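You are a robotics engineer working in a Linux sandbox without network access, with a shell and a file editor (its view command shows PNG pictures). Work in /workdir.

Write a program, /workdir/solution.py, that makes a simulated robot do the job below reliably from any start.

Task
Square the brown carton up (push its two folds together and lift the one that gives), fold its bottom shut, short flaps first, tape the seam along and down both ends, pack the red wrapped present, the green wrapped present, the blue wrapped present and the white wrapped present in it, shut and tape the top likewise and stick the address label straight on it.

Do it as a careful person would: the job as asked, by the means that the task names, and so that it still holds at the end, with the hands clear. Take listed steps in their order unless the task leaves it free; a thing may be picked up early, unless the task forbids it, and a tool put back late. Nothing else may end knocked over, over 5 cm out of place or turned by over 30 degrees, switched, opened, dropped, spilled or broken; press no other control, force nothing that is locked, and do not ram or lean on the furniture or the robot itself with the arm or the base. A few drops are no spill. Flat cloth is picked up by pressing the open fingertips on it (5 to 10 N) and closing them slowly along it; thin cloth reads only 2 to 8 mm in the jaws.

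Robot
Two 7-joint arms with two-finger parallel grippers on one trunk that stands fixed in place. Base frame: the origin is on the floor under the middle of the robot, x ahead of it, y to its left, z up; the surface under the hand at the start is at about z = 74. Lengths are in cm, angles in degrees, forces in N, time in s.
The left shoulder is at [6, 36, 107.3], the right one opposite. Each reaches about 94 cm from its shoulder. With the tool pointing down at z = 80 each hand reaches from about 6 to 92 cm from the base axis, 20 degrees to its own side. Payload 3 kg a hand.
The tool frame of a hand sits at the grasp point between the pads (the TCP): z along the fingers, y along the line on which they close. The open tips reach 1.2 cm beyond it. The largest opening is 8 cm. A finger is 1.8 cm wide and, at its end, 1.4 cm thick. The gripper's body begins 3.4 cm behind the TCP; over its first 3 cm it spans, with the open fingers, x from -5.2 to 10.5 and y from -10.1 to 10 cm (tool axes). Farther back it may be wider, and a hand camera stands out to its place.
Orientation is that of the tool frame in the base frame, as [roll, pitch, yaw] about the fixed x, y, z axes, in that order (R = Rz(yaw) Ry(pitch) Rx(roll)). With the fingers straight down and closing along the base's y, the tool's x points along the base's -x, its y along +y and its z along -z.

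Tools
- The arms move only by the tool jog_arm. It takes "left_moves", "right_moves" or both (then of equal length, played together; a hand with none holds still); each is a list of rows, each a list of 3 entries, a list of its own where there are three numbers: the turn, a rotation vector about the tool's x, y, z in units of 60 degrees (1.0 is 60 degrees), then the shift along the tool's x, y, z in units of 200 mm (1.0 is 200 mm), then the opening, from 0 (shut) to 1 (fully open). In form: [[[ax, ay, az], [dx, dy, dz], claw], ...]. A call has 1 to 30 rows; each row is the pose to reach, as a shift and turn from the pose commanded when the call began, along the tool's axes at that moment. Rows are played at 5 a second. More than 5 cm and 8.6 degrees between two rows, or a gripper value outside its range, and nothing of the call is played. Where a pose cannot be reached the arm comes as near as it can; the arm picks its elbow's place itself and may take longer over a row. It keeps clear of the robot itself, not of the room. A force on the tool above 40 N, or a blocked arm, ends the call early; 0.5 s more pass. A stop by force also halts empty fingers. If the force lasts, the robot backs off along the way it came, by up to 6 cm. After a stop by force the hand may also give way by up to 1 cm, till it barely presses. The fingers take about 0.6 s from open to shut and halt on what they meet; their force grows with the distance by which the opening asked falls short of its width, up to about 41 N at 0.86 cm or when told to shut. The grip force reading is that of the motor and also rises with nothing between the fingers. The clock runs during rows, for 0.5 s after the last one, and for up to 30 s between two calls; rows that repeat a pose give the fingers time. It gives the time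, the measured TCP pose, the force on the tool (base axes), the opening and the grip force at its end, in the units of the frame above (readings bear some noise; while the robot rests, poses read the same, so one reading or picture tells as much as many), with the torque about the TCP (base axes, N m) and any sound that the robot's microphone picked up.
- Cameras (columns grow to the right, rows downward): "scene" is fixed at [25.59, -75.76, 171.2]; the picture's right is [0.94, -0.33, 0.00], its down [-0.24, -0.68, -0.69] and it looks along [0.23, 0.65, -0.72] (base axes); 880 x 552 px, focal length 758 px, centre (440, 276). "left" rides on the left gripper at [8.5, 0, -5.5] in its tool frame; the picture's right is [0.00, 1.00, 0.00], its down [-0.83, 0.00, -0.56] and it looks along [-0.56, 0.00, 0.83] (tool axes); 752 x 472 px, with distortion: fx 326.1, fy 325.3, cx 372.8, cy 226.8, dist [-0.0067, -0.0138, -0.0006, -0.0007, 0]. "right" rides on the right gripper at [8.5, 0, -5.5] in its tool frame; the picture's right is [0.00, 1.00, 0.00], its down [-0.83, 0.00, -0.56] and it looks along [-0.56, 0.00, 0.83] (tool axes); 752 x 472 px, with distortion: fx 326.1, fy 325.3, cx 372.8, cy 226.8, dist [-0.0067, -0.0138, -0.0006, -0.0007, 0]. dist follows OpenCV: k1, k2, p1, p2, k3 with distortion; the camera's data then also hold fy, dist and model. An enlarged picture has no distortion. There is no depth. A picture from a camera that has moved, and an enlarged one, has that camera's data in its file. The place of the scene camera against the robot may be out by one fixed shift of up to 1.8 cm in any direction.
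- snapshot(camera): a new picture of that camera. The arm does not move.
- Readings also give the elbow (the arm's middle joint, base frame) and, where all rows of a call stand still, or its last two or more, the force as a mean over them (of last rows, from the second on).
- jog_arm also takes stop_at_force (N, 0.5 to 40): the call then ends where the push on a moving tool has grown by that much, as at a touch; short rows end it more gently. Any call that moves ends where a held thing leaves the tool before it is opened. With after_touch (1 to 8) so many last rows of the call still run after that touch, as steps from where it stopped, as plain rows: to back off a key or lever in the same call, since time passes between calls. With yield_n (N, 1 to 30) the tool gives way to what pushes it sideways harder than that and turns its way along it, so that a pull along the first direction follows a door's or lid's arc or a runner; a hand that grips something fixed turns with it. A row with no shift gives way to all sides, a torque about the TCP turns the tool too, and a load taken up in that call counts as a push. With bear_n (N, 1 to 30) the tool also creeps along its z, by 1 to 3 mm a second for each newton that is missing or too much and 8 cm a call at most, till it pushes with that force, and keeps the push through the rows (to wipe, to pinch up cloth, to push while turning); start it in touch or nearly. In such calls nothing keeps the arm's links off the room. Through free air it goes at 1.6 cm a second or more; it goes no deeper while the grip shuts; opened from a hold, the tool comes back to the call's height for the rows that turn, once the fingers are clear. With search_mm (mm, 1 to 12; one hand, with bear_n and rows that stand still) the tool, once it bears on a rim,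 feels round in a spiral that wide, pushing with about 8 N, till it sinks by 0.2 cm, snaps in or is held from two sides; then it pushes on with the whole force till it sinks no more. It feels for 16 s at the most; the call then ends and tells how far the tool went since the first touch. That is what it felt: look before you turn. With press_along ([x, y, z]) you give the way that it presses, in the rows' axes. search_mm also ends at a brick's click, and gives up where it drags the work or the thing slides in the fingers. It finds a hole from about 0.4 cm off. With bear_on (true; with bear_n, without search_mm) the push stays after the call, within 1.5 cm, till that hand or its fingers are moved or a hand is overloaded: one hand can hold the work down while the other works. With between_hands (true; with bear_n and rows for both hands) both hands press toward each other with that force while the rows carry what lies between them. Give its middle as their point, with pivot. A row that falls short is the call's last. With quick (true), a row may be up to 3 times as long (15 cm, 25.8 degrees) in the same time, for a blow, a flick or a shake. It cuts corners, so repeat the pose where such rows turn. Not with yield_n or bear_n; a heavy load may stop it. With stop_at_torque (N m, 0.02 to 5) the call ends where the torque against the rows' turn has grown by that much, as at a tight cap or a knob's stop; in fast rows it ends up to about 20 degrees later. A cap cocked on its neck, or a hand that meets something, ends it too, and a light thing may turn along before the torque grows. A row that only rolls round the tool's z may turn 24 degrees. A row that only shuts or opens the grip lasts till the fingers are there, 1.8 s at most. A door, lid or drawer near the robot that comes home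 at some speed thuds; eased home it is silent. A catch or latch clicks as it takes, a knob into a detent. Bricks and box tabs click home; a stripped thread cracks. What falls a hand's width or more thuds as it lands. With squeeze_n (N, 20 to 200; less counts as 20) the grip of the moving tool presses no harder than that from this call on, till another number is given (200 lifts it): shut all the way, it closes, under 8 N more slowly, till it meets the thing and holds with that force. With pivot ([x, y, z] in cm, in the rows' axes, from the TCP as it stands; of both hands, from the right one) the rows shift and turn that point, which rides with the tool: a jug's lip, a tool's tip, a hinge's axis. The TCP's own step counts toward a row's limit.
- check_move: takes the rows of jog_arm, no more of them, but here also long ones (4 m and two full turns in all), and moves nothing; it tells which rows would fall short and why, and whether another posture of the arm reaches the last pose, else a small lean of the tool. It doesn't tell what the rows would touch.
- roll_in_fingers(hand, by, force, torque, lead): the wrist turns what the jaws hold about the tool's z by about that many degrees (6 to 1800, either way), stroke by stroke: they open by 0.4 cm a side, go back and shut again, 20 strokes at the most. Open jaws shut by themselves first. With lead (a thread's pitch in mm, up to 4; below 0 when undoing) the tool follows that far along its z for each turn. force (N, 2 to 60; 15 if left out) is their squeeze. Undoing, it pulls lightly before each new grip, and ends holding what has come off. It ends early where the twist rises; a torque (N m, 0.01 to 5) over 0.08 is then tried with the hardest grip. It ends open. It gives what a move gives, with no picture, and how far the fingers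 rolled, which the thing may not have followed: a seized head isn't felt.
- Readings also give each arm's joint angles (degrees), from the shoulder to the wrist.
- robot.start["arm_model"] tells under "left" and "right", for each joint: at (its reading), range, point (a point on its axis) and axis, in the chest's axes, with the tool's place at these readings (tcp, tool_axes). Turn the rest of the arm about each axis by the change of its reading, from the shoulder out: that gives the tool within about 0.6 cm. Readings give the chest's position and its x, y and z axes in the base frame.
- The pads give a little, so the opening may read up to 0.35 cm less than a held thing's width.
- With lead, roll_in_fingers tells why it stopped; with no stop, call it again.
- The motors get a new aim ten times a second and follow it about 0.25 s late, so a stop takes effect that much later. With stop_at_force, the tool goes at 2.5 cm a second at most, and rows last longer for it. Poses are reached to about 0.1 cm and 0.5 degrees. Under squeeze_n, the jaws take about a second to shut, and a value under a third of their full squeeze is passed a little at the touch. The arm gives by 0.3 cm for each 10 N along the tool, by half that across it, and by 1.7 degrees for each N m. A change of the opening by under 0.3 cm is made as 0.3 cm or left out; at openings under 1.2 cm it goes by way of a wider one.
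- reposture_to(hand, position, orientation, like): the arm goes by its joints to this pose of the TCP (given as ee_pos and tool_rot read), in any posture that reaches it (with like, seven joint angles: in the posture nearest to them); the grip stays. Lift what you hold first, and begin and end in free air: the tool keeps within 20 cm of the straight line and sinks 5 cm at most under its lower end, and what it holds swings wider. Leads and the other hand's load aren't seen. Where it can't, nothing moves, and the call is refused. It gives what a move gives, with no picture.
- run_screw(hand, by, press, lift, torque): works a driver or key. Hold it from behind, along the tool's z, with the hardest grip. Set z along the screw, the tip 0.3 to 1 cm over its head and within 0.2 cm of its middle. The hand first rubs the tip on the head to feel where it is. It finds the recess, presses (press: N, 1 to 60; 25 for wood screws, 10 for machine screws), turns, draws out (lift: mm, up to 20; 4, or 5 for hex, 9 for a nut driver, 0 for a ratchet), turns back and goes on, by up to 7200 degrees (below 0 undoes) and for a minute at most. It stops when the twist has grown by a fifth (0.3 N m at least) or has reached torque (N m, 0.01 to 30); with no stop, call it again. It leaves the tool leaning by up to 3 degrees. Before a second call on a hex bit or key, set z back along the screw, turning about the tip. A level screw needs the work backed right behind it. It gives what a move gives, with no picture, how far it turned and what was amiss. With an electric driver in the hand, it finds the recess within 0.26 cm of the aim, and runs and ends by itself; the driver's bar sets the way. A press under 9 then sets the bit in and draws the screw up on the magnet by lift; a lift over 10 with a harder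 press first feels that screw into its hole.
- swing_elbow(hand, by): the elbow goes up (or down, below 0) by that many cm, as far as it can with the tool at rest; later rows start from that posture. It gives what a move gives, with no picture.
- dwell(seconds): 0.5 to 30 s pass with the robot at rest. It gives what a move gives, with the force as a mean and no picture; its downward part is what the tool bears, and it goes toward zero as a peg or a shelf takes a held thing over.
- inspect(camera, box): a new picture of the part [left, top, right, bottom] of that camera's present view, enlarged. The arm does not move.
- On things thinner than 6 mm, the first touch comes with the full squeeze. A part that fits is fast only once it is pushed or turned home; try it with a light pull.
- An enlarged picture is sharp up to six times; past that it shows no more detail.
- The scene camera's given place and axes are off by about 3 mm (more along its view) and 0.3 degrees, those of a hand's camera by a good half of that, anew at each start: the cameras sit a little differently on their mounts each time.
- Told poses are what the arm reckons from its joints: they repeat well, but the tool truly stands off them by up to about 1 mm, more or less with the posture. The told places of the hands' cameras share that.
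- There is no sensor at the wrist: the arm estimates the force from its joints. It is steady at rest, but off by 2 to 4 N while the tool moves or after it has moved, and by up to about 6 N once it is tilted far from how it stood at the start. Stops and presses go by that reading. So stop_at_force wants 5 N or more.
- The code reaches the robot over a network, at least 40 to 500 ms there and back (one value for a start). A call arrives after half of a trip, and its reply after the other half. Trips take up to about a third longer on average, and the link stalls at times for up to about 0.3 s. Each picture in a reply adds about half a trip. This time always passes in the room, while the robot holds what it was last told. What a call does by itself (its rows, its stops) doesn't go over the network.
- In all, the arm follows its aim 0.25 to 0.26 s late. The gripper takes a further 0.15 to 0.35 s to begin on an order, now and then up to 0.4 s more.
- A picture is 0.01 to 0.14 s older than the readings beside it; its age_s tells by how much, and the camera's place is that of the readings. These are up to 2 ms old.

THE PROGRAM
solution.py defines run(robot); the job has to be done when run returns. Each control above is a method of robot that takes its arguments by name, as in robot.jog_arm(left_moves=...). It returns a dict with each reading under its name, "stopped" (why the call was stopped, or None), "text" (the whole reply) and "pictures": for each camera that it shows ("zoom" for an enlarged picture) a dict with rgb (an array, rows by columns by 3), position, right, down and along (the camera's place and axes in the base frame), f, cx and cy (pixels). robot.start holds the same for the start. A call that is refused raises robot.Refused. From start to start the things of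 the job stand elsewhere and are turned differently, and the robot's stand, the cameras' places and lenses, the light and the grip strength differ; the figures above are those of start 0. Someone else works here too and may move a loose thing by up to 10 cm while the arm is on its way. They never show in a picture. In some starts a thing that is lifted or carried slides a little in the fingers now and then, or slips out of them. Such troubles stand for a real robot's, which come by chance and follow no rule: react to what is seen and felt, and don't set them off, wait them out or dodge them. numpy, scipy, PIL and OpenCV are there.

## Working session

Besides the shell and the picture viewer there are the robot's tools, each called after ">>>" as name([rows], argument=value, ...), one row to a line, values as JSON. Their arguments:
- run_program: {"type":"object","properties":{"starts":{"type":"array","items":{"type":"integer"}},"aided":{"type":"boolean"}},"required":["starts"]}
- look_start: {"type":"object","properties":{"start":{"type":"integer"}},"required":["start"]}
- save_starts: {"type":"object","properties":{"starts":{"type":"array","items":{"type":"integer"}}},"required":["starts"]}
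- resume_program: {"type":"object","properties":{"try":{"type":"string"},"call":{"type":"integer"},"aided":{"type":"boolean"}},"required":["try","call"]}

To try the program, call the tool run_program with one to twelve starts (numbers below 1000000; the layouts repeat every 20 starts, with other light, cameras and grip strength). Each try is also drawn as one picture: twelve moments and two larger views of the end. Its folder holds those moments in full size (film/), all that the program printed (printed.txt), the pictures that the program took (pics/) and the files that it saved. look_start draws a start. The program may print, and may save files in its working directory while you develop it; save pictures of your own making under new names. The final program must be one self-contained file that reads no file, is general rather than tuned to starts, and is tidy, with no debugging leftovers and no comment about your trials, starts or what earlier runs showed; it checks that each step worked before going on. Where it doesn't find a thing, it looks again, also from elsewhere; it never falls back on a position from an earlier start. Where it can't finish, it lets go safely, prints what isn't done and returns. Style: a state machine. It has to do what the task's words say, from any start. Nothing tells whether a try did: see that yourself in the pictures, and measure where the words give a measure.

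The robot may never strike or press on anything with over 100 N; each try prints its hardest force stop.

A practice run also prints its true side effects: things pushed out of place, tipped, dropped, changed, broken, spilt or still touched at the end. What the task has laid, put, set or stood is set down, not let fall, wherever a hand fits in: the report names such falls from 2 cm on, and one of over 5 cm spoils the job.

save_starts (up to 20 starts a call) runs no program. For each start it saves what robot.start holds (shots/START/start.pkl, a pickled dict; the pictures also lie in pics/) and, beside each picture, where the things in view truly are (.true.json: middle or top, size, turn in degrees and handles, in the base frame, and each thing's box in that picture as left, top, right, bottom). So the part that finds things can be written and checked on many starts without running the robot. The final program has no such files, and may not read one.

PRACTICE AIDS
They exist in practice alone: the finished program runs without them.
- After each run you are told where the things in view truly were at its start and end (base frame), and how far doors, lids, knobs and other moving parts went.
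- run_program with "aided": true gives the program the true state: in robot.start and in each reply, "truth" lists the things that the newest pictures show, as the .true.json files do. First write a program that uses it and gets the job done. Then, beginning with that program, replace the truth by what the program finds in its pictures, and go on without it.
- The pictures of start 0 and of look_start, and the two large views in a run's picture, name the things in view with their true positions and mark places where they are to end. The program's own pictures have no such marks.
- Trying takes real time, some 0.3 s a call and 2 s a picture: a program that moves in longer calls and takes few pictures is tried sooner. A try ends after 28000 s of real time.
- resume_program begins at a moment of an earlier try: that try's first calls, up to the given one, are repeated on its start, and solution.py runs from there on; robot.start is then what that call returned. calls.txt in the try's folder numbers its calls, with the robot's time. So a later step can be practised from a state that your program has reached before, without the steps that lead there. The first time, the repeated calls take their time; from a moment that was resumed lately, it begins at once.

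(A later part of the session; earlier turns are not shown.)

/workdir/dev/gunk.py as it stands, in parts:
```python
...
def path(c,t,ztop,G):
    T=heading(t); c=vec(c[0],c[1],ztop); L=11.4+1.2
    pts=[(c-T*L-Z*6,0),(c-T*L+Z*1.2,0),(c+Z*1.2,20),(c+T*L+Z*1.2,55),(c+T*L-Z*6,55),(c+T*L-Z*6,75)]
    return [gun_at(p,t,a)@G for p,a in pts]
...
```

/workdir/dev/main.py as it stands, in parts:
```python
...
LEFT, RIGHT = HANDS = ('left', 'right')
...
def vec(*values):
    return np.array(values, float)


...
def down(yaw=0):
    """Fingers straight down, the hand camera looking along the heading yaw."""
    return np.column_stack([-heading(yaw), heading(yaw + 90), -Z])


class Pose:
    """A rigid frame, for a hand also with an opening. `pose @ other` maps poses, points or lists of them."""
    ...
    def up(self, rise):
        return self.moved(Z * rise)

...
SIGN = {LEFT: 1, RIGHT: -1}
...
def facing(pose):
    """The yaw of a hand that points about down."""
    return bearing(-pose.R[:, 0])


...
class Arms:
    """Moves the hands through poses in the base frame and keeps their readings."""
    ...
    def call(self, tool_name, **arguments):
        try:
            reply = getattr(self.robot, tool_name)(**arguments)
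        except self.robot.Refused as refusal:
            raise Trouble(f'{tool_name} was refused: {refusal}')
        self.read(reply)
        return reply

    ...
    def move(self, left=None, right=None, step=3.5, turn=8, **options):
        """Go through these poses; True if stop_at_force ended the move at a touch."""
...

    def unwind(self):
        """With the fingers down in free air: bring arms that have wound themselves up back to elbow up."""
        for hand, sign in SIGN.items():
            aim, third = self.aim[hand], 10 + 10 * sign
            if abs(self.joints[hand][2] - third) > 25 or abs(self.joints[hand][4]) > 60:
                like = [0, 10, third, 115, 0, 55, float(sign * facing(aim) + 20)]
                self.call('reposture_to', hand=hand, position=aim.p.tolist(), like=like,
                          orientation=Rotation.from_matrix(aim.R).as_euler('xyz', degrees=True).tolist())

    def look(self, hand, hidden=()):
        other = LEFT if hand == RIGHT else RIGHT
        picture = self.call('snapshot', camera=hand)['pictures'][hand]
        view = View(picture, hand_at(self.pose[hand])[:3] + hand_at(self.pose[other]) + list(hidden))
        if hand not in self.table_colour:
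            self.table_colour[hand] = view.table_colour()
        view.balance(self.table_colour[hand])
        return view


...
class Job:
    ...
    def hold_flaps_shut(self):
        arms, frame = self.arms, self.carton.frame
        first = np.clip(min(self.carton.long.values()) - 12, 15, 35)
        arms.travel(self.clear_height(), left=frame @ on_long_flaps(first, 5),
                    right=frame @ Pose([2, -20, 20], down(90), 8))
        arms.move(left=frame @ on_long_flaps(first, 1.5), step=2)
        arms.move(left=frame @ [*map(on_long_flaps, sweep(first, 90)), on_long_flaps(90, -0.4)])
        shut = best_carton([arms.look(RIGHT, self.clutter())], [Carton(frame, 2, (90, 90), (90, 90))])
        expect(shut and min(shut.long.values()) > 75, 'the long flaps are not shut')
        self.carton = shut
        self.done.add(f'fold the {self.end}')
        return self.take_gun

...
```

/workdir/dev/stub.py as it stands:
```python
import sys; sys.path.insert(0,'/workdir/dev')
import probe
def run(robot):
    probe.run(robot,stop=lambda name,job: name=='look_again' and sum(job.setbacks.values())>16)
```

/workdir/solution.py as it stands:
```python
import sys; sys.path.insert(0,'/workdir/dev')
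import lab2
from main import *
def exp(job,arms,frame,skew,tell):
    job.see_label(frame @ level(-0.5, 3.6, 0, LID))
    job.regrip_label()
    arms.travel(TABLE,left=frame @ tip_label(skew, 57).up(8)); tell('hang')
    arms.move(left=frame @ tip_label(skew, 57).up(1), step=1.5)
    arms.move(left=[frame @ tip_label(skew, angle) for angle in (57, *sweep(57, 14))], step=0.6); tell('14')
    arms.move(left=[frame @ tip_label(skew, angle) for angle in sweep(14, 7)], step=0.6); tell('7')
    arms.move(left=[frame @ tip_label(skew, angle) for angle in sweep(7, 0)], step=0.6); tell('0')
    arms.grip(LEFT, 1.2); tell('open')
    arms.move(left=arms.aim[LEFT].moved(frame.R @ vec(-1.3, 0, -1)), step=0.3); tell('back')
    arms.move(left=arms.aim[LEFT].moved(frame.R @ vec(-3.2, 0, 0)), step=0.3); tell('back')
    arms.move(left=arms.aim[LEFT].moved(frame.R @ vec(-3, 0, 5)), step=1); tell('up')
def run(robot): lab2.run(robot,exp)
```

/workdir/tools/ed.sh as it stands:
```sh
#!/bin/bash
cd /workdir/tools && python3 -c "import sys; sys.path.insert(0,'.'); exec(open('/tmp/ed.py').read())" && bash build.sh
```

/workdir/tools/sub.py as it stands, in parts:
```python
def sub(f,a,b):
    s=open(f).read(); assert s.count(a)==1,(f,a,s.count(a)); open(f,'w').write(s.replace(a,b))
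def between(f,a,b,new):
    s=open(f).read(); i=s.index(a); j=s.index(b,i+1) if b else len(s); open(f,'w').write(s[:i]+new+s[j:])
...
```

```bash
cd /workdir; cat /tmp/t.py; cat tools/plan.py; cat dev/kin.py | head -80; cat dev/gap.py | head -80
```

```text
import sys,re,glob; sys.path.insert(0,'/workdir/dev')
from gap import *
rows=[]
for r in sorted(glob.glob('runs/06[4-7]_*')+glob.glob('runs/074_*')):
    L=[l for l in open(r+'/log.txt') if l[0]=='#']
    for i,l in enumerate(L):
        if 'roll_on_wall' in l and 'roller[-' in l and 'roll_on_wall' not in L[i-1] and 'roller' in L[i-1]:
            g=lambda l: re.search(r'roller\[([^,]*),[^,]*,([^\]]*)\]FK\[(-?\d+),(-?\d+),(-?\d+).* o([\d.]+) g(\d+) q(\S*)',l)
            a,c=g(L[i-1]),g(L[i+1])
            if not c: continue
            q=eval(a[8]); P,A,T=joints_at(RIGHT,q); G=T@GUN_GRIP.inv(); tail=G@GUN_TAIL
            d=tail-SHOULDER[RIGHT]; ax=A[1]
            rows.append((round(np.hypot(*d[:2]),1),'%s %s o%s Fx%d'%(r[5:8],r[-3:],a[6],int(a[3])-int(c[3])),'z%.0f'%d[2],'along J2 %.0f'%(d@ax),'q',q[:3],np.round(d[:2])))
rows.sort(key=lambda r:r[0])
for x in [x for x in rows if x[2] in ("z-2","z-1","z-3","z-4") and x[0]<17 or float(x[1].split()[2][1:])>2.3]: print(*x)
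import sys,time,pickle; sys.path.insert(0,'/workdir/dev')
import kin, lib, numpy as np
from main import *
W=pickle.load(open('/workdir/dev/scenes2.pkl','rb'))
L=lambda P: lib.Pose(P.p,P.R)
last={}
b0=Scene.best_place
def bp(self,poses,solids,yaws,wish,*a):
    p=b0(self,poses,solids,yaws,wish,*a); pts=level(*p,0)@cloud(solids + [solid for _, pose in poses for solid in hand_at(pose)]); c=clearances(pts,self.obstacles())
    names=['feed','lab','board','gh','groll','gnose']+list(self.presents)+['wall','leaf']
    r=[np.linalg.norm(level(*p,0)@P@(-21*Z)-SHOULDER[h]) for h,P in poses]
    last['s']='%s c%.1f %s r%.0f-%.0f'%(str(p.round().astype(int).tolist()).replace(' ',''),c.min(),names[c.argmin()],min(r),max(r)); return p
Scene.best_place=bp
if __name__=='__main__':
  for n,(s,f) in sorted(W.items()):
    s.gun_home=s.gun; p=s.place_for_squaring(f); o=['%d e%.0f'%(n,s.edge)]; p=p.p
    for z in (ON_FLAPS,ON_BOTTOM):
        if z==ON_BOTTOM: s.presents={}
        F=s.place_for_taping(z,p); p=F.p
        o+=['|',last['s'],'tail%.1f'%np.hypot(*(F@gun_on_lid(-13.2,-1.8,66)@GUN_TAIL-SHOULDER[RIGHT])[:2])]
        if z==ON_FLAPS:
            h=F.at_height(0)@squeeze_wall(1,92.5,90,0); o+=['az%.0f'%(bearing(h@WRIST-SHOULDER[LEFT])-bearing(h.R[:,2]))]
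    print(*o,flush=True)
from lib import *
import pickle
M=pickle.load(open('/workdir/shots/0/start.pkl','rb'))['arm_model']
CH=vec(0,0,107.28)
def rod(a,t):
    K=np.array([[0,-a[2],a[1]],[a[2],0,-a[0]],[-a[1],a[0],0]]); return np.eye(3)+np.sin(t)*K+(1-np.cos(t))*K@K
def fk(h,q):
    m=M[h]; R=np.eye(3); p=np.zeros(3); A=[];P=[]
    for i in range(7):
        a=unit(m['axis'][i]); c=np.array(m['point'][i]); A.append(R@a); P.append(R@c+p+CH)
        Q=rod(a,np.radians(q[i]-m['at'][i])); p=p+R@(c-Q@c); R=R@Q
    return Pose(R@np.array(m['tcp'])+p+CH,R@np.array(m['tool_axes']).T),np.array(A),np.array(P)
def ik(h,T,q,it=60,pull=0.0):
    q=np.array(q,float); lo,hi=np.array(M[h]['range']).T; mid=(lo+hi)/2; half=(hi-lo)/2
    for k in range(it):
        F,A,P=fk(h,q); e=np.r_[(T.p-F.p)/20,np.radians(rotvec(T.R@F.R.T))]
        if np.abs(e).max()<2e-4 and k>2: break
        J=np.vstack([np.cross(A,F.p-P).T/20,A.T])
        u=(q-mid)/half; w=1/(1+ 30*np.abs(u)**8); Jw=J*w
        Ji=Jw.T@np.linalg.inv(Jw@J.T+1e-4*np.eye(6))
        g=-0.05*np.sign(u)*np.abs(u)**7*(k<it-15)
        d=Ji@e+(np.eye(7)-Ji@J)@g; d*=min(1,0.25/max(np.abs(d).max(),1e-9))
        q=np.clip(q+np.degrees(d),lo,hi)
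    F,_,P=fk(h,q); return q,F.gap(T),np.min(np.minimum(q-lo,hi-q)),P
def follow(h,poses,q=None,verbose=True):
    q=np.array(M[h]['at']) if q is None else q; cur=fk(h,q)[0]; worst=(0,0,999)
    for T in poses:
        d,a=cur.gap(T); n=int(max(1,d/5,a/10)); w=[0,0,999]
        for k in range(1,n+1):
            q,g,m,P=ik(h,cur.toward(T,k/n),q); w=[max(w[0],g[0]),max(w[1],g[1]),min(w[2],m)]
        cur=T; worst=(max(worst[0],w[0]),max(worst[1],w[1]),min(worst[2],w[2]))
        if verbose: print(h[0],T,np.round(q).astype(int).tolist(),'err %.1f %.1f margin %.0f'%tuple(w),'elbow',P[3].round().tolist(),'wrist',P[5].round().tolist())
    return q,worst
from main import *
from scipy.optimize import nnls
NAMES='f1 f2 body box cam wrist'.split()
def dist(A,B):
    D=(A[:,None]-B[None]).reshape(-1,3)
    w,_=nnls(np.vstack([D.T,1e3*np.ones(len(D))]),vec(0,0,0,1e3),maxiter=3000); return np.linalg.norm(w@D/w.sum())
def gap(L,R,limit=6):
    best=(limit,'')
    for a,A in zip(NAMES,hand_at(L)):
        for b,B in zip(NAMES,hand_at(R)):
            ca,cb=A.mean(0),B.mean(0); u=unit(cb-ca)
            if (B@u).min()-(A@u).max()>best[0]: continue
            d=dist(A[::2] if a=='wrist' else A,B[::2] if b=='wrist' else B)
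            if d<best[0]: best=(round(d,1),a+'-'+b)
    return best
import pickle
AM=pickle.load(open('/workdir/shots/0/start.pkl','rb'))['arm_model']
def joints_at(h,q):
    m=AM[h]; R=np.eye(3); p=np.zeros(3); P=[];A=[]
    for i in range(7):
        a=unit(m['axis'][i]); c=np.array(m['point'][i]); P.append(R@c+p+vec(0,0,107.28)); A.append(R@a)
        Q=rot(a,q[i]-m['at'][i]); p=p+R@(c-Q@c); R=R@Q
    return np.array(P),np.array(A),Pose(R@np.array(m['tcp'])+p+vec(0,0,107.28),R@np.array(m['tool_axes']).T,4)
def links(h,q):
    P,A,T=joints_at(h,q); z=T.R[:,2]
    return dict(upper=np.array([P[1],P[3]]),fore=np.array([P[3],P[5]-20*A[4]*np.sign(A[4]@(P[5]-P[3])),P[5]]),j6=np.array([P[5]-4*A[5],P[5]+4*A[5],T.p-21*z]),j7=np.array([T.p-26*z,T.p-14*z]),cam=hand_at(T)[4],body=hand_at(T)[2])
RAD=dict(upper=6.5,fore=6,j6=5,j7=4.5,cam=0,body=0)
def armgap(ql,qr):
    L,R=links(LEFT,ql),links(RIGHT,qr)
    return min((round(dist(L[a],R[b])-RAD[a]-RAD[b],1),a+'-'+b) for a in L for b in R if RAD[a]+RAD[b]>0)
```

```bash
cd /workdir; cp dev/stub.py solution.py; cd dev; (time python3 ../tools/plan.py) 2>&1 | cut -c1-170
```

```text
0 e34 | [56,-1,11] c2.4 leaf r31-74 tail30.0 az69 | [57,5,0] c2.4 leaf r35-73 tail42.6
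1 e29 | [51,-13,21] c0.7 leaf r30-73 tail12.5 az37 | [44,-9,28] c0.8 leaf r29-71 tail9.6
2 e35 | [60,-1,0] c2.6 board r33-73 tail38.0 az82 | [58,-2,0] c2.4 leaf r33-72 tail36.6
3 e44 | [61,0,0] c2.4 blue r34-74 tail39.3 az84 | [59,1,0] c7.7 board r35-74 tail39.6
4 e34 | [61,-8,1] c2.3 leaf r32-74 tail32.1 az75 | [49,-15,25] c5.2 leaf r33-74 tail9.5
5 e34 | [51,-10,21] c2.2 leaf r30-74 tail15.2 az42 | [49,-6,22] c2.0 leaf r31-73 tail17.2
6 e29 | [53,-15,16] c1.6 leaf r30-73 tail14.8 az45 | [51,-20,17] c2.4 leaf r31-73 tail9.4
7 e39 | [62,-10,0] c2.4 feed r32-74 tail31.3 az74 | [59,-1,0] c2.7 board r34-74 tail38.1
8 e30 | [53,-17,16] c1.8 leaf r30-73 tail12.7 az42 | [52,-22,13] c2.1 leaf r31-73 tail9.5
9 e39 | [54,-17,17] c2.4 groll r32-75 tail13.6 az41 | [54,-21,12] c3.2 leaf r33-75 tail12.5
10 e39 | [54,-14,18] c2.4 groll r31-75 tail15.3 az44 | [61,-7,0] c2.5 board r33-74 tail33.0
11 e29 | [51,-13,21] c2.4 groll r30-74 tail13.1 az38 | [47,-11,28] c2.5 leaf r32-73 tail9.7
12 e34 | [52,-14,21] c2.4 leaf r31-74 tail12.4 az37 | [55,2,2] c2.5 leaf r32-71 tail38.2
13 e29 | [53,1,15] c2.3 leaf r31-73 tail28.7 az66 | [54,7,4] c2.4 board r35-72 tail41.7
14 e34 | [57,1,6] c2.3 lab r32-73 tail35.7 az78 | [53,7,8] c2.6 leaf r34-73 tail38.6
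15 e29 | [55,-7,16] c1.5 groll r31-75 tail21.7 az55 | [48,-11,28] c2.7 leaf r33-74 tail10.8
16 e30 | [52,-14,21] c2.4 groll r31-74 tail12.9 az37 | [51,-18,22] c3.7 leaf r33-74 tail9.6
17 e24 | [51,-13,21] c1.4 leaf r30-73 tail12.3 az37 | [48,-14,21] c1.9 leaf r29-71 tail9.7
18 e29 | [53,-7,21] c0.9 leaf r31-75 tail18.7 az47 | [52,3,0] c2.1 leaf r30-68 tail39.4
19 e29 | [50,-13,21] c0.8 leaf r29-73 tail12.4 az37 | [50,4,0] c1.9 board r30-66 tail40.6

real	2m6.640s
user	2m5.448s
sys	0m0.760s
```

```bash
cd /workdir; python3 /tmp/t.py | cut -c1-140
```

```text
7.4 064 141 o2.84 Fx7 z-2 along J2 5 q [2, -11, -27] [5. 5.]
7.6 064 141 o3.37 Fx14 z-2 along J2 6 q [-3, -12, -23] [5. 6.]
7.8 064 146 o2.31 Fx0 z-9 along J2 7 q [-45, 10, 16] [7. 3.]
8.7 067 197 o2.48 Fx-1 z-9 along J2 9 q [-28, 6, 8] [5. 7.]
9.6 064 144 o2.23 Fx2 z-2 along J2 6 q [-28, -3, 2] [9. 2.]
10.0 064 148 o2.56 Fx9 z-2 along J2 8 q [-15, -6, -6] [8. 6.]
10.5 064 144 o2.2 Fx2 z-2 along J2 5 q [-20, -2, -5] [10.  2.]
10.6 064 146 o2.75 Fx7 z-2 along J2 9 q [-16, -7, -4] [8. 7.]
11.2 065 166 o2.2 Fx1 z-2 along J2 9 q [-28, -4, 2] [10.  5.]
11.8 067 199 o2.2 Fx0 z-2 along J2 10 q [-17, -8, 1] [8. 8.]
11.9 065 168 o2.21 Fx0 z-2 along J2 11 q [-19, -10, -2] [8. 8.]
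12.0 067 197 o2.52 Fx11 z-2 along J2 12 q [-26, -9, 10] [8. 9.]
12.1 067 206 o2.21 Fx-2 z-2 along J2 11 q [-20, -8, 4] [9. 9.]
12.1 074 197 o2.56 Fx9 z-2 along J2 12 q [-26, -9, 9] [8. 9.]
12.2 066 181 o2.2 Fx1 z-2 along J2 10 q [-6, -8, -10] [8. 9.]
12.3 067 201 o2.21 Fx1 z-2 along J2 9 q [-6, -7, -10] [9. 8.]
12.3 074 259 o2.85 Fx6 z-2 along J2 12 q [-29, -10, 14] [ 8. 10.]
12.5 065 161 o2.2 Fx-2 z-2 along J2 10 q [-5, -7, -10] [9. 9.]
12.6 067 208 o2.2 Fx0 z-2 along J2 10 q [-17, -6, -4] [10.  8.]
12.7 074 248 o2.2 Fx0 z-2 along J2 11 q [-17, -9, -3] [9. 9.]
12.8 064 151 o2.2 Fx3 z-3 along J2 11 q [-15, -5, 0] [10.  9.]
12.8 065 164 o2.2 Fx0 z-2 along J2 11 q [-32, -2, 11] [12.  5.]
12.9 074 259 o3.01 Fx6 z-2 along J2 13 q [-36, -13, 23] [ 7. 11.]
13.0 067 196 o2.2 Fx-1 z-2 along J2 10 q [-9, -6, -6] [10.  9.]
13.0 074 201 o2.21 Fx1 z-2 along J2 10 q [-7, -6, -9] [9. 9.]
13.0 074 259 o2.94 Fx6 z-2 along J2 13 q [-32, -11, 18] [ 8. 10.]
13.1 066 188 o2.2 Fx0 z-2 along J2 12 q [-19, -8, 0] [ 9. 10.]
13.1 067 209 o2.21 Fx1 z-2 along J2 11 q [-25, -5, 3] [11.  7.]
13.1 074 196 o2.2 Fx0 z-2 along J2 10 q [-9, -5, -6] [10.  8.]
13.1 074 251 o2.2 Fx0 z-2 along J2 12 q [-15, -7, 1] [ 9. 10.]
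13.5 065 176 o2.2 Fx0 z-2 along J2 11 q [-13, -6, -3] [11.  9.]
13.6 066 189 o2.2 Fx1 z-2 along J2 12 q [-23, -5, 4] [11.  8.]
13.6 066 191 o2.2 Fx0 z-2 along J2 12 q [-15, -8, 1] [ 9. 10.]
13.6 067 197 o2.48 Fx10 z-2 along J2 13 q [-29, -12, 14] [ 8. 11.]
13.9 074 197 o2.32 Fx1 z-2 along J2 14 q [-29, -14, 16] [ 7. 12.]
14.1 064 149 o2.2 Fx2 z-2 along J2 12 q [-23, -6, 4] [11.  9.]
14.2 066 186 o2.2 Fx0 z-2 along J2 14 q [-20, -12, 4] [ 9. 11.]
14.7 064 150 o2.21 Fx-1 z-2 along J2 14 q [-33, -7, 20] [10. 11.]
14.7 065 169 o2.18 Fx1 z-2 along J2 13 q [-24, -4, 6] [12.  9.]
14.9 065 177 o2.21 Fx-2 z-2 along J2 13 q [-12, -9, 0] [ 9. 12.]
15.0 066 185 o2.21 Fx2 z-2 along J2 13 q [-7, -8, -2] [ 9. 12.]
15.3 065 165 o2.21 Fx1 z-2 along J2 15 q [-27, -7, 17] [10. 12.]
15.5 064 145 o2.2 Fx1 z-2 along J2 15 q [-25, -9, 19] [ 9. 13.]
15.6 066 190 o2.2 Fx0 z-2 along J2 14 q [-17, -7, 4] [11. 11.]
15.9 074 246 o2.2 Fx0 z-2 along J2 15 q [-22, -8, 8] [11. 12.]
16.4 065 179 o2.2 Fx-1 z-2 along J2 16 q [-11, -16, 10] [ 5. 16.]
```

```bash
cd /workdir; for r in 074_start197 074_start259 074_start201 074_start196 074_start248; do echo == $r; awk '/take_gun/{c=1} c&&/^#/{print; n++} n>16{exit}' runs/$r/log.txt | sed -E 's/L\[[^R]*R\[/R[/' | grep -oE '^#[0-9]+ t[0-9]+ [a-z_.>]+|q\[[^]]*\]|roller\[[^]]*\]' | paste -sd' ' | fold -w 220; done; grep -m3 take_gun runs/074_start197/log.txt | cut -c1-400
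```

```text
== 074_start197
q[-9,-25,-4,168,-2,37,-23] q[-10,2,-2,162,-7,24,-17] q[-9,13,-3,161,-10,14,-15] q[-9,14,-3,161,-10,13,-15] q[-9,14,-4,161,-11,13,-14] q[-34,27,6,123,22,88,-46] roller[14.12,-11.94,-5.98] q[-16,51,17,76,72,107,56] roller[
13.17,-0.09,-5.99] q[-11,43,21,90,76,97,51] roller[11.47,-0.15,-0.32] q[-12,36,22,94,78,97,57] roller[12.32,0.02,-0.48] q[-12,36,22,93,78,98,54] roller[12.3,-0.02,2.59] q[-13,34,23,93,79,98,57] roller[9.98,-0.1,2.68] q[-
14,30,23,99,79,99,55] roller[9.94,-0.06,1.66] q[-14,31,23,99,79,99,54] q[27,28,33,106,-38,52,100] roller[9.97,-0.06,1.64] q[-14,31,23,99,79,99,54] roller[7.98,0.04,1.64] q[-15,28,23,104,79,100,52]
== 074_start259
q[-14,0,-1,142,0,38,-1] q[-14,19,-1,133,0,35,-2] q[-14,26,-1,133,0,29,-2] q[-14,27,-1,133,0,28,-2] q[-14,26,-1,133,0,28,-2] q[-47,39,14,104,33,86,-30] roller[14.06,-11.91,-5.99] q[-22,52,28,78,66,101,57] roller[13.22,-0.
02,-6.03] q[-17,45,32,91,71,91,51] roller[9.12,-0.08,0.46] q[-19,38,33,95,75,91,65] roller[12.47,0.03,-0.53] q[-19,39,34,94,74,92,54] roller[12.43,-0.0,2.64] q[-20,36,34,94,75,92,58] roller[10.02,0.02,2.57] q[-22,32,35,1
00,76,93,55] roller[9.97,0.04,1.96] q[-22,32,35,100,76,93,55] q[24,26,34,110,-39,51,101] roller[9.98,0.05,1.91] q[-22,33,34,100,76,93,55] roller[8.07,0.11,1.92] q[-23,29,35,104,76,94,53]
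== 074_start201
q[7,2,-24,140,1,39,-43] q[10,21,-24,134,6,33,-43] q[7,28,-20,133,9,27,-46] q[7,29,-20,133,9,26,-46] q[7,29,-20,133,9,26,-46] q[-16,54,-11,74,22,114,-51] roller[14.09,-11.8,-6.12] q[-3,54,0,68,84,116,58] roller[13.11,-0.0
1,-6.03] q[4,44,3,85,85,105,52] roller[11.53,-0.13,-0.3] q[4,37,2,88,87,106,58] roller[12.16,0.01,-0.5] q[4,37,2,88,87,106,56] roller[12.36,0.0,2.56] q[4,35,3,88,87,106,58] roller[10.0,-0.01,2.53] q[3,31,2,94,86,107,56] 
roller[9.95,0.04,1.35] q[3,32,2,94,86,107,55] q[29,29,30,105,-37,52,100] roller[9.92,0.07,1.33] q[3,32,3,94,86,107,55] roller[8.0,0.05,1.32] q[3,29,2,99,86,107,53]
== 074_start196
q[11,3,-25,138,2,39,-33] q[13,22,-24,132,9,35,-36] q[10,29,-20,131,13,29,-38] q[9,30,-20,131,13,28,-38] q[9,30,-20,131,13,28,-38] q[-18,52,-10,78,29,110,-45] roller[14.05,-11.86,-5.98] q[-6,55,4,66,81,114,59] roller[13.2
6,0.06,-5.93] q[2,45,5,83,84,105,52] roller[11.25,-0.08,-0.21] q[1,38,6,87,85,104,59] roller[12.53,-0.04,-0.46] q[1,39,6,86,84,105,56] roller[12.42,-0.05,2.6] q[1,36,7,86,85,105,59] roller[9.97,-0.06,2.67] q[0,32,7,92,84
,106,56] roller[9.94,-0.08,1.57] q[2,33,5,93,85,106,56] q[29,29,29,104,-37,52,100] roller[9.98,-0.01,1.56] q[2,33,5,92,85,106,56] roller[8.13,0.24,1.54] q[1,30,5,97,85,107,53]
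== 074_start248
q[0,-13,-19,157,-7,36,-22] q[2,10,-17,150,-1,27,-23] q[-1,19,-14,150,4,19,-26] q[-1,20,-13,150,4,18,-26] q[-1,20,-13,150,4,18,-26] q[-26,35,-6,108,26,95,-48] roller[14.12,-11.86,-6.01] q[-13,49,6,78,79,112,54] roller[13.
24,0.15,-5.97] q[-7,40,10,92,82,102,49] roller[11.45,0.09,-0.09] q[-8,34,11,95,84,102,56] roller[12.26,0.1,-0.54] q[-8,34,11,95,83,102,53] roller[12.34,0.11,2.67] q[-7,31,9,94,85,103,56] roller[9.93,0.09,2.6] q[-8,27,9,1
00,85,104,54] roller[9.89,0.08,0.91] q[-7,29,9,100,84,103,52] q[36,31,24,100,-35,51,93] roller[9.97,0.1,0.88] q[-7,29,9,100,84,103,52] roller[8.12,0.12,0.85] q[-8,26,9,104,84,104,50]
== >take_gun #98 t197 
#99 t203  take_gun:1531 | r[37.5,-43.1,92.9] F[-1,2,1] o8.0 g0 q[-9,-25,-4,168,-2,37,-23]
#100 snapshot right take_gun:1532
```

```bash
cd /workdir; for r in runs/074_*; do echo -n "${r:14} "; grep -A1 -m1 '>hold_flaps_shut' $r/log.txt | tail -1 | sed -E 's/.*\| (r\[[^]]*\]).*(q\[[^]]*\]).*/\1 \2/' | tr '\n' ' ';  grep -B4 -m1 '>hold_flaps_shut' $r/log.txt | grep -E 'travel|views_across|reposture' | tail -1 | sed -E 's/.*\| (r\[[^]]*\]).*(q\[[^]]*\]).*/\1 \2/'; done; grep -h reposture runs/074_start197/log.txt | cut -c1-260 | head
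```

```text
192 r[53.9,-16.8,116.1] q[26,-8,-4,115,-1,74,-57] #95 snapshot right views_across:1296 measure:1302
194 r[58.3,-13.8,113.7] q[18,2,5,107,0,72,-63] #108 snapshot right views_across:1296 measure:1302
195 r[59.7,-24.0,113.4] q[24,-2,-11,111,0,70,-83] #92 snapshot right views_across:1296 measure:1302
196 r[54.4,-28.0,115.4] q[26,-13,-16,120,-4,73,-76] #118 snapshot right views_across:1296 measure:1302
197 r[57.3,-30.3,112.8] q[12,-8,-6,119,-1,69,-96] #93 snapshot right views_across:1296 measure:1302
201 r[54.0,-28.5,115.0] q[24,-14,-13,122,-4,72,-79] #108 snapshot right views_across:1296 measure:1302
242 r[61.6,-19.4,112.2] q[24,4,-8,106,0,70,-71] #93 snapshot right views_across:1296 measure:1302
246 r[55.2,-30.0,114.9] q[0,-12,6,120,2,72,-81] #102 snapshot right views_across:1296 measure:1302
248 r[55.5,-33.4,114.2] q[18,-12,-14,121,-3,71,-86] #115 snapshot right views_across:1296 measure:1302
251 r[53.8,-27.9,114.9] q[24,-14,-13,122,-3,71,-78] #105 snapshot right views_across:1296 measure:1302
258 r[57.3,-22.5,114.2] q[30,-6,-15,114,-1,71,-79] #84 snapshot right views_across:1296 measure:1302
259 r[52.7,-27.1,115.0] q[2,-15,8,124,2,72,-81] #102 snapshot right views_across:1296 measure:1302
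```

```bash
cd /workdir; cat dev/stub.py; cat > solution.py <<'E'
import sys; sys.path.insert(0,'/workdir/dev')
from main import *
def run(robot):
    a=Arms(robot)
    def rp(j3,j1=0):
        aim=a.aim[RIGHT]; like=a.joints[RIGHT].copy(); like[0]+=like[2]-j3; like[2]=j3
        r=a.call('reposture_to',hand=RIGHT,position=aim.p.tolist(),like=like.tolist(),orientation=Rotation.from_matrix(aim.R).as_euler('xyz',degrees=True).tolist())
        print(j3,a.joints[RIGHT].round(),r['t'])
    for P in (Pose([53,-27,115],down(100),8),Pose([57,-20,113],down(100),8),Pose([42,-43,105],down(0),8)):
        a.move(right=P); print(P.p,a.joints[RIGHT].round())
        rp(10); rp(-25); rp(5); rp(-20)
E
```

```text
import sys; sys.path.insert(0,'/workdir/dev')
import probe
def run(robot):
    probe.run(robot,stop=lambda name,job: name=='look_again' and sum(job.setbacks.values())>16)
```

>>> run_program(starts=[19])

```text
start 19: the program ran to its end; ended at 26 s after 15 calls; force stops 0; side effects: none; picture: runs/079_start19/film.png
truly, at the start (base frame, cm): brown carton middle [54.8, -0.8, 74.2], turned -91.0 degrees; wrapped present middle [42.2, 24.0, 76.5], turned 131.0 degrees; brown carton inside top [50.3, -0.7, 81.8], turned -91.0 degrees; wrapped present middle [36.0, 31.9, 76.7], turned 124.0 degrees; wrapped present middle [48.8, 29.2, 76.2], turned 126.0 degrees; wrapped present middle [42.7, 37.1, 76.4], turned 133.0 degrees; address label middle [67.4, 21.2, 81.5], turned -101.0 degrees; carton leaflet middle [83.6, -9.9, 87.3], turned -99.0 degrees; present board middle [42.4, 30.5, 74.4], turned 128.0 degrees; brown carton front top flap middle [63.6, -1.0, 74.2], turned to 0.0 degrees (shut 90.0, open 0.0); brown carton left top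 flap middle [63.3, 2.5, 74.8], turned to 0.0 degrees (shut 90.0, open 0.0); brown carton back top flap middle [63.3, -16.0, 75.1], turned to 0.0 degrees (shut 90.0, open 0.0); brown carton left wall middle [54.8, 2.7, 74.8], turned to 2.0 degrees (shut 90.0, open 0.0); brown carton back wall middle [54.4, -15.8, 75.1], turned to 178.0 degrees (shut 90.0, open 0.0); brown carton right wall middle [54.3, -19.3, 74.4], turned to 2.0 degrees (shut 90.0, open 0.0); label feeder middle [69.9, 20.7, 77.7], turned -101.0 degrees
truly, at the end (base frame, cm): brown carton middle [54.8, -0.8, 74.2], turned -91.0 degrees; wrapped present middle [42.2, 24.0, 76.5], turned 131.0 degrees; brown carton inside top [50.3, -0.7, 81.8], turned -91.0 degrees; wrapped present middle [36.0, 31.9, 76.7], turned 124.0 degrees; wrapped present middle [48.8, 29.2, 76.2], turned 126.0 degrees; wrapped present middle [42.7, 37.1, 76.4], turned 133.0 degrees; address label middle [67.4, 21.2, 81.5], turned -101.0 degrees; present board middle [42.4, 30.5, 74.4], turned 128.0 degrees; red tape gun middle [57.2, -47.6, 76.9], turned -13.0 degrees; label feeder middle [69.9, 20.7, 77.7], turned -101.0 degrees; brown carton right bottom flap middle [45.9, -19.1, 74.4], turned to -0.0 degrees (shut 90.0, open 0.0); brown carton right wall middle [54.3, -19.3, 74.4], turned to 2.0 degrees (shut 90.0, open 0.0); brown carton back bottom flap middle [45.5, -15.6, 75.1], turned to 0.0 degrees (shut 90.0, open 0.0); brown carton left bottom flap middle [46.4, 2.9, 74.8], turned to 0.0 degrees (shut 90.0, open 0.0); brown carton back wall middle [54.4, -15.8, 75.1], turned to 178.0 degrees (shut 90.0, open 0.0); brown carton left wall middle [54.8, 2.7, 74.8], turned to 2.0 degrees (shut 90.0, open 0.0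)
truly, parts that move: brown carton front top flap turns from 90 (shut) to 0 (open) degrees: 0 at the start, 0 to 0 on the way, 0 at the end; brown carton left top flap turns from 90 (shut) to 0 (open) degrees: 0 at the start, 0 to 0 on the way, 0 at the end; brown carton back top flap turns from 90 (shut) to 0 (open) degrees: 0 at the start, 0 to 0 on the way, 0 at the end; brown carton left wall turns from 90 (shut) to 0 (open) degrees: 2 at the start, 2 to 2 on the way, 2 at the end; brown carton back wall turns from 90 (shut) to 0 (open) degrees: 178 at the start, 178 to 178 on the way, 178 at the end; brown carton right wall turns from 90 (shut) to 0 (open) degrees: 2 at the start, 2 to 2 on the way, 2 at the end; brown carton left bottom flap turns from 90 (shut) to 0 (open) degrees: 0 at the start, 0 to 0 on the way, 0 at the end; brown carton right bottom flap turns from 90 (shut) to 0 (open) degrees: -0 at the start, -0 to -0 on the way, -0 at the end
[ 53. -27. 115.] [ 10. -15.   1. 123.   1.  72. -90.]
10 [  2. -15.   8. 123.   2.  72. -91.] 4.4
-25 [ 33. -16. -20. 123.  -5.  72. -85.] 6.2
5 [ 11. -15.  -0. 123.  -0.  71. -89.] 7.7
-20 [ 30. -15. -17. 123.  -4.  72. -86.] 9.1
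[ 57. -20. 113.] [ 32.  -4. -14. 115.  -1.  70. -82.]
10 [ 10.  -4.   7. 115.   1.  70. -83.] 11.9
-25 [ 37.  -5. -19. 115.  -2.  70. -82.] 13.8
5 [ 14.  -4.   3. 115.   0.  70. -83.] 15.4
-20 [ 34.  -5. -16. 115.  -1.  70. -82.] 16.9
[ 42. -43. 105.] [  7. -32. -18. 152. -11.  59.  -2.]
10 [-14. -31.   2. 152.   2.  59. -12.] 21.7
-25 [  4. -32. -14. 152.  -9.  59.  -4.] 23.1
5 [-10. -31.  -1. 152.  -0.  58. -11.] 24.4
-20 [  2. -32. -12. 152.  -7.  59.  -5.] 25.6
```

```bash
cd /workdir; cp dev/stub.py solution.py; cat > /tmp/ed.py <<'E'
from sub import *
between(P[7],"    def unwind(self):","    def look(self",'''    def reposture(self, hand, like):
        aim = self.aim[hand]
        self.call('reposture_to', hand=hand, position=aim.p.tolist(), like=[float(angle) for angle in like],
                  orientation=Rotation.from_matrix(aim.R).as_euler('xyz', degrees=True).tolist())

    def unwind(self):
        """With the fingers down in free air: bring arms that have wound themselves up back to elbow up."""
        for hand, sign in SIGN.items():
            third = 10 + 10 * sign
            if abs(self.joints[hand][2] - third) > 25 or abs(self.joints[hand][4]) > 60:
                self.reposture(hand, (0, 10, third, 115, 0, 55, sign * facing(self.aim[hand]) + 20))

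    def turn_right_shoulder(self):
        """In free air: turn the shoulder's housing away from where the tape gun's handle will pass."""
        excess = self.joints[RIGHT][2] + 22
        if excess > 9:
            self.reposture(RIGHT, self.joints[RIGHT] + excess * vec(1, 0, -1, 0, 0, 0, 0))

''')
sub(P[8],'''                    right=frame @ Pose([2, -20, 20], down(90), 8))
''','''                    right=frame @ Pose([2, -20, 20], down(90), 8))
        arms.turn_right_shoulder()
''')
E
tools/ed.sh; cat tools/sub.py; grep -n "def look" -B8 dev/main.py | head -30; cd dev; timeout 500 python3 mock.py | tail -5
```

```text
def sub(f,a,b):
    s=open(f).read(); assert s.count(a)==1,(f,a,s.count(a)); open(f,'w').write(s.replace(a,b))
def between(f,a,b,new):
    s=open(f).read(); i=s.index(a); j=s.index(b,i+1) if b else len(s); open(f,'w').write(s[:i]+new+s[j:])
P={n:__import__('glob').glob('/workdir/src/p%d*.py'%n)[0] for n in range(1,9)}
1216-                self.reposture(hand, (0, 10, third, 115, 0, 55, sign * facing(self.aim[hand]) + 20))
1217-
1218-    def turn_right_shoulder(self):
1219-        """In free air: turn the shoulder's housing away from where the tape gun's handle will pass."""
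1220-        excess = self.joints[RIGHT][2] + 22
1221-        if excess > 9:
1222-            self.reposture(RIGHT, self.joints[RIGHT] + excess * vec(1, 0, -1, 0, 0, 0, 0))
1223-
1224:    def look(self, hand, hidden=()):
--
2052-        for hand in (LEFT, RIGHT, LEFT):
2053-            try:
2054-                arms.withdraw(hand, self.clear_height())
2055-                if SIGN[hand] * arms.aim[hand].p[1] < -10:
2056-                    arms.move(**{hand: arms.aim[hand].moved(-arms.aim[hand].p[1] * Y)}, step=2.5)
2057-            except Trouble as trouble:
2058-                print(f'letting go: {trouble}')
2059-
2060:    def look_again(self):
take_label 324 675
lay_label 333 699
press_label 342 717
park 357 744
{'pack the blue present', 'pack the red present', 'pack the white present', 'stick the label on', 'pack the green present', 'square the carton', 'fold the top', 'tape the top', 'fold the bottom', 'tape the bottom'} 361 749.7000000000004
```

>>> run_program(starts=[277,279,278,261,276,266,268,271,275,269,272,297], aided=true)

```text
start 277: the program ran to its end; ended at 812 s after 380 calls; force stops 0; side effects: none; picture: runs/080_start277/film.png
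truly, at the start (base frame, cm): brown carton middle [45.2, -5.3, 74.2], turned -79.0 degrees; wrapped present middle [30.7, 26.1, 76.5], turned 63.0 degrees; brown carton inside top [40.8, -6.2, 81.8], turned -79.0 degrees; wrapped present middle [35.6, 34.7, 76.7], turned 56.0 degrees; wrapped present middle [38.0, 21.9, 76.2], turned 58.0 degrees; wrapped present middle [42.9, 30.6, 76.4], turned 65.0 degrees; address label middle [59.5, 28.8, 81.5], turned -80.0 degrees; carton leaflet middle [78.7, -2.1, 87.3], turned -73.0 degrees; brown carton back top flap middle [56.8, -18.4, 75.1], turned to 0.0 degrees (shut 90.0, open 0.0); label feeder middle [62.1, 29.3, 77.7], turned -80.0 degrees; brown carton right top flap middle [57.1, -21.9, 74.4], turned to -0.0 degrees (shut 90.0, open 0.0); brown carton front top flap middle [53.9, -3.6, 74.2], turned to 0.0 degrees (shut 90.0, open 0.0); brown carton back wall middle [48.1, -20.1, 75.1], turned to 178.0 degrees (shut 90.0, open 0.0); brown carton right wall middle [48.7, -23.5, 74.4], turned to 2.0 degrees (shut 90.0, open 0.0); brown carton left top flap middle [52.9, -0.3, 74.8], turned to 0.0 degrees (shut 90.0, open 0.0); present board middle [36.8, 28.3, 74.4], turned 60.0 degrees
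truly, at the end (base frame, cm): brown carton middle [44.4, -7.6, 79.2], turned 21.0 degrees; address label middle [46.0, -11.4, 84.5], turned -68.0 degrees; brown carton front top flap middle [45.8, -11.2, 84.3], turned to 90.3 degrees (shut 90.0, open 0.0); brown carton left top flap middle [40.6, -17.2, 83.9], turned to 90.0 degrees (shut 90.0, open 0.0); brown carton right top flap middle [54.4, -12.1, 83.9], turned to 90.0 degrees (shut 90.0, open 0.0); brown carton back top flap middle [49.2, -18.1, 84.3], turned to 90.1 degrees (shut 90.0, open 0.0); brown carton left wall middle [37.1, -18.7, 79.2], turned to 87.4 degrees (shut 90.0, open 0.0); brown carton right wall middle [57.9, -10.6, 79.2], turned to 87.4 degrees (shut 90.0, open 0.0); brown carton back wall middle [50.6, -21.7, 79.2], turned to 92.6 degrees (shut 90.0, open 0.0); present board middle [36.8, 28.3, 74.4], turned 60.0 degrees; label feeder middle [62.1, 29.3, 77.7], turned -80.0 degrees
truly, parts that move: brown carton back top flap turns from 90 (shut) to 0 (open) degrees: 0 at the start, -126.3 to 90.3 on the way, 90.1 at the end; brown carton right top flap turns from 90 (shut) to 0 (open) degrees: -0 at the start, -0 to 118.1 on the way, 90 at the end; brown carton front top flap turns from 90 (shut) to 0 (open) degrees: 0 at the start, -126.4 to 90.3 on the way, 90.3 at the end; brown carton back wall turns from 90 (shut) to 0 (open) degrees: 178 at the start, 45.1 to 178 on the way, 92.6 at the end; brown carton right wall turns from 90 (shut) to 0 (open) degrees: 2 at the start, 2 to 134.9 on the way, 87.4 at the end; brown carton left top flap turns from 90 (shut) to 0 (open) degrees: 0 at the start, -0.4 to 119.8 on the way, 90 at the end; brown carton back bottom flap turns from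 90 (shut) to 0 (open) degrees: 0 at the start, -19 to 90.3 on the way, 90 at the end; brown carton right bottom flap turns from 90 (shut) to 0 (open) degrees: -0 at the start, -0 to 121.2 on the way, 89.7 at the end
All done.

start 279: the program ran to its end; ended at 994 s after 512 calls; force stops 0; side effects: none; picture: runs/080_start279/film.png
truly, at the start (base frame, cm): brown carton middle [54.8, -0.8, 74.2], turned -91.0 degrees; wrapped present middle [42.2, 24.0, 76.5], turned 131.0 degrees; brown carton inside top [50.3, -0.7, 81.8], turned -91.0 degrees; wrapped present middle [36.0, 31.9, 76.7], turned 124.0 degrees; wrapped present middle [48.8, 29.2, 76.2], turned 126.0 degrees; wrapped present middle [42.7, 37.1, 76.4], turned 133.0 degrees; address label middle [67.4, 21.2, 81.5], turned -101.0 degrees; present board middle [42.4, 30.5, 74.4], turned 128.0 degrees; brown carton front bottom flap middle [45.9, -0.6, 74.2], turned to 0.0 degrees (shut 90.0, open 0.0); brown carton left bottom flap middle [46.4, 2.9, 74.8], turned to 0.0 degrees (shut 90.0, open 0.0); brown carton back bottom flap middle [45.5, -15.6, 75.1], turned to 0.0 degrees (shut 90.0, open 0.0); brown carton right bottom flap middle [45.9, -19.1, 74.4], turned to -0.0 degrees (shut 90.0, open 0.0); brown carton left wall middle [54.8, 2.7, 74.8], turned to 2.0 degrees (shut 90.0, open 0.0); brown carton back wall middle [54.4, -15.8, 75.1], turned to 178.0 degrees (shut 90.0, open 0.0); brown carton right wall middle [54.3, -19.3, 74.4], turned to 2.0 degrees (shut 90.0, open 0.0); label feeder middle [69.9, 20.7, 77.7], turned -101.0 degrees
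truly, at the end (base frame, cm): brown carton middle [49.9, 10.7, 79.2], turned 0.0 degrees; address label middle [49.7, 6.9, 84.5], turned -90.0 degrees; brown carton left top flap middle [42.8, 3.1, 83.9], turned to 90.0 degrees (shut 90.0, open 0.0); brown carton back top flap middle [50.6, -0.9, 84.3], turned to 90.2 degrees (shut 90.0, open 0.0); brown carton front top flap middle [49.9, 6.9, 84.3], turned to 90.3 degrees (shut 90.0, open 0.0); brown carton right top flap middle [57.6, 2.9, 83.9], turned to 90.0 degrees (shut 90.0, open 0.0); brown carton left wall middle [39.0, 2.9, 79.2], turned to 87.4 degrees (shut 90.0, open 0.0); brown carton back wall middle [50.6, -4.7, 79.2], turned to 92.6 degrees (shut 90.0, open 0.0); present board middle [42.4, 30.5, 74.4], turned 128.0 degrees; brown carton right wall middle [61.4, 3.0, 79.2], turned to 87.4 degrees (shut 90.0, open 0.0)
truly, parts that move: brown carton front bottom flap turns from 90 (shut) to 0 (open) degrees: 0 at the start, -2.4 to 90.3 on the way, 90 at the end; brown carton left bottom flap turns from 90 (shut) to 0 (open) degrees: 0 at the start, 0 to 121.1 on the way, 89.7 at the end; brown carton back bottom flap turns from 90 (shut) to 0 (open) degrees: 0 at the start, -13.4 to 90.3 on the way, 90 at the end; brown carton right bottom flap turns from 90 (shut) to 0 (open) degrees: -0 at the start, -0 to 117.4 on the way, 89.7 at the end; brown carton left wall turns from 90 (shut) to 0 (open) degrees: 2 at the start, 2 to 134.1 on the way, 87.4 at the end; brown carton back wall turns from 90 (shut) to 0 (open) degrees: 178 at the start, 45.9 to 178 on the way, 92.6 at the end; brown carton right wall turns from 90 (shut) to 0 (open) degrees: 2 at the start, 2 to 134.1 on the way, 87.4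 at the end; brown carton back top flap turns from 90 (shut) to 0 (open) degrees: 0 at the start, -124.3 to 90.3 on the way, 90.2 at the end
check_taped: the tape does not reach far down both ends
All done.

start 278: the program ran to its end; ended at 933 s after 432 calls; force stops 0; side effects: none; picture: runs/080_start278/film.png
truly, at the start (base frame, cm): brown carton middle [51.5, -1.0, 74.2], turned -90.0 degrees; wrapped present middle [41.5, 24.4, 76.5], turned 91.0 degrees; brown carton inside top [47.0, -1.0, 81.8], turned -90.0 degrees; wrapped present middle [41.9, 34.4, 76.7], turned 84.0 degrees; wrapped present middle [49.9, 24.2, 76.2], turned 86.0 degrees; wrapped present middle [50.3, 34.2, 76.4], turned 93.0 degrees; address label middle [65.4, 24.5, 81.5], turned -90.0 degrees; present board middle [45.9, 29.3, 74.4], turned 88.0 degrees; carton leaflet middle [84.5, -3.5, 87.3], turned -90.0 degrees; label feeder middle [68.0, 24.5, 77.7], turned -90.0 degrees; brown carton back top flap middle [60.4, -16.0, 75.1], turned to 0.0 degrees (shut 90.0, open 0.0); brown carton front top flap middle [60.4, -1.0, 74.2], turned to 0.0 degrees (shut 90.0, open 0.0); brown carton left top flap middle [60.0, 2.5, 74.8], turned to 0.0 degrees (shut 90.0, open 0.0); brown carton back wall middle [51.5, -16.0, 75.1], turned to 178.0 degrees (shut 90.0, open 0.0); brown carton right wall middle [51.5, -19.5, 74.4], turned to 2.0 degrees (shut 90.0, open 0.0); brown carton left wall middle [51.5, 2.5, 74.8], turned to 2.0 degrees (shut 90.0, open 0.0)
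truly, at the end (base frame, cm): brown carton middle [47.0, 10.4, 79.2], turned 6.0 degrees; address label middle [47.2, 6.7, 84.5], turned -84.0 degrees; brown carton back top flap middle [48.8, -1.0, 84.3], turned to 90.2 degrees (shut 90.0, open 0.0); brown carton left top flap middle [40.8, 2.1, 83.9], turned to 90.0 degrees (shut 90.0, open 0.0); brown carton front top flap middle [47.4, 6.6, 84.3], turned to 90.3 degrees (shut 90.0, open 0.0); brown carton right top flap middle [55.5, 3.4, 83.9], turned to 90.0 degrees (shut 90.0, open 0.0); brown carton back wall middle [49.2, -4.8, 79.2], turned to 92.5 degrees (shut 90.0, open 0.0); brown carton left wall middle [37.0, 1.6, 79.2], turned to 87.5 degrees (shut 90.0, open 0.0); brown carton right wall middle [59.3, 3.9, 79.2], turned to 87.5 degrees (shut 90.0, open 0.0); present board middle [45.9, 29.3, 74.4], turned 88.0 degrees
truly, parts that move: brown carton back top flap turns from 90 (shut) to 0 (open) degrees: 0 at the start, -125.3 to 90.3 on the way, 90.2 at the end; brown carton front top flap turns from 90 (shut) to 0 (open) degrees: 0 at the start, -126.5 to 90.3 on the way, 90.3 at the end; brown carton left top flap turns from 90 (shut) to 0 (open) degrees: 0 at the start, -0.5 to 118.5 on the way, 90 at the end; brown carton back wall turns from 90 (shut) to 0 (open) degrees: 178 at the start, 45.2 to 178 on the way, 92.5 at the end; brown carton right wall turns from 90 (shut) to 0 (open) degrees: 2 at the start, 2 to 134.8 on the way, 87.5 at the end; brown carton left wall turns from 90 (shut) to 0 (open) degrees: 2 at the start, 2 to 134.8 on the way, 87.5 at the end; brown carton back bottom flap turns from 90 (shut) to 0 (open) degrees: 0 at the start, -14.1 to 90.3 on the way, 90 at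 the end; brown carton front bottom flap turns from 90 (shut) to 0 (open) degrees: 0 at the start, -5 to 90.3 on the way, 90 at the end
pack: the blue present lay too close to the carton
regrip_label: the label is not on the carton
All done.

start 261: the program ran to its end; ended at 796 s after 416 calls; force stops 0; side effects: none; picture: runs/080_start261/film.png
truly, at the start (base frame, cm): brown carton middle [53.0, -2.3, 74.2], turned -99.0 degrees; wrapped present middle [45.2, 17.6, 76.5], turned 143.0 degrees; brown carton inside top [48.6, -1.6, 81.8], turned -99.0 degrees; wrapped present middle [37.6, 24.0, 76.7], turned 136.0 degrees; wrapped present middle [50.6, 24.0, 76.2], turned 138.0 degrees; wrapped present middle [43.0, 30.4, 76.4], turned 145.0 degrees; address label middle [64.3, 25.5, 81.5], turned -106.0 degrees; brown carton back top flap middle [59.4, -18.5, 75.1], turned to 0.0 degrees (shut 90.0, open 0.0); carton leaflet middle [82.0, -5.8, 87.3], turned -89.0 degrees; present board middle [44.1, 24.0, 74.4], turned 140.0 degrees; brown carton back wall middle [50.6, -17.1, 75.1], turned to 178.0 degrees (shut 90.0, open 0.0); label feeder middle [66.8, 24.8, 77.7], turned -106.0 degrees; brown carton front top flap middle [61.8, -3.8, 74.2], turned to 0.0 degrees (shut 90.0, open 0.0); brown carton left top flap middle [62.0, -0.2, 74.8], turned to 0.0 degrees (shut 90.0, open 0.0); brown carton left wall middle [53.6, 1.1, 74.8], turned to 2.0 degrees (shut 90.0, open 0.0); brown carton back bottom flap middle [41.9, -15.7, 75.1], turned to 0.0 degrees (shut 90.0, open 0.0)
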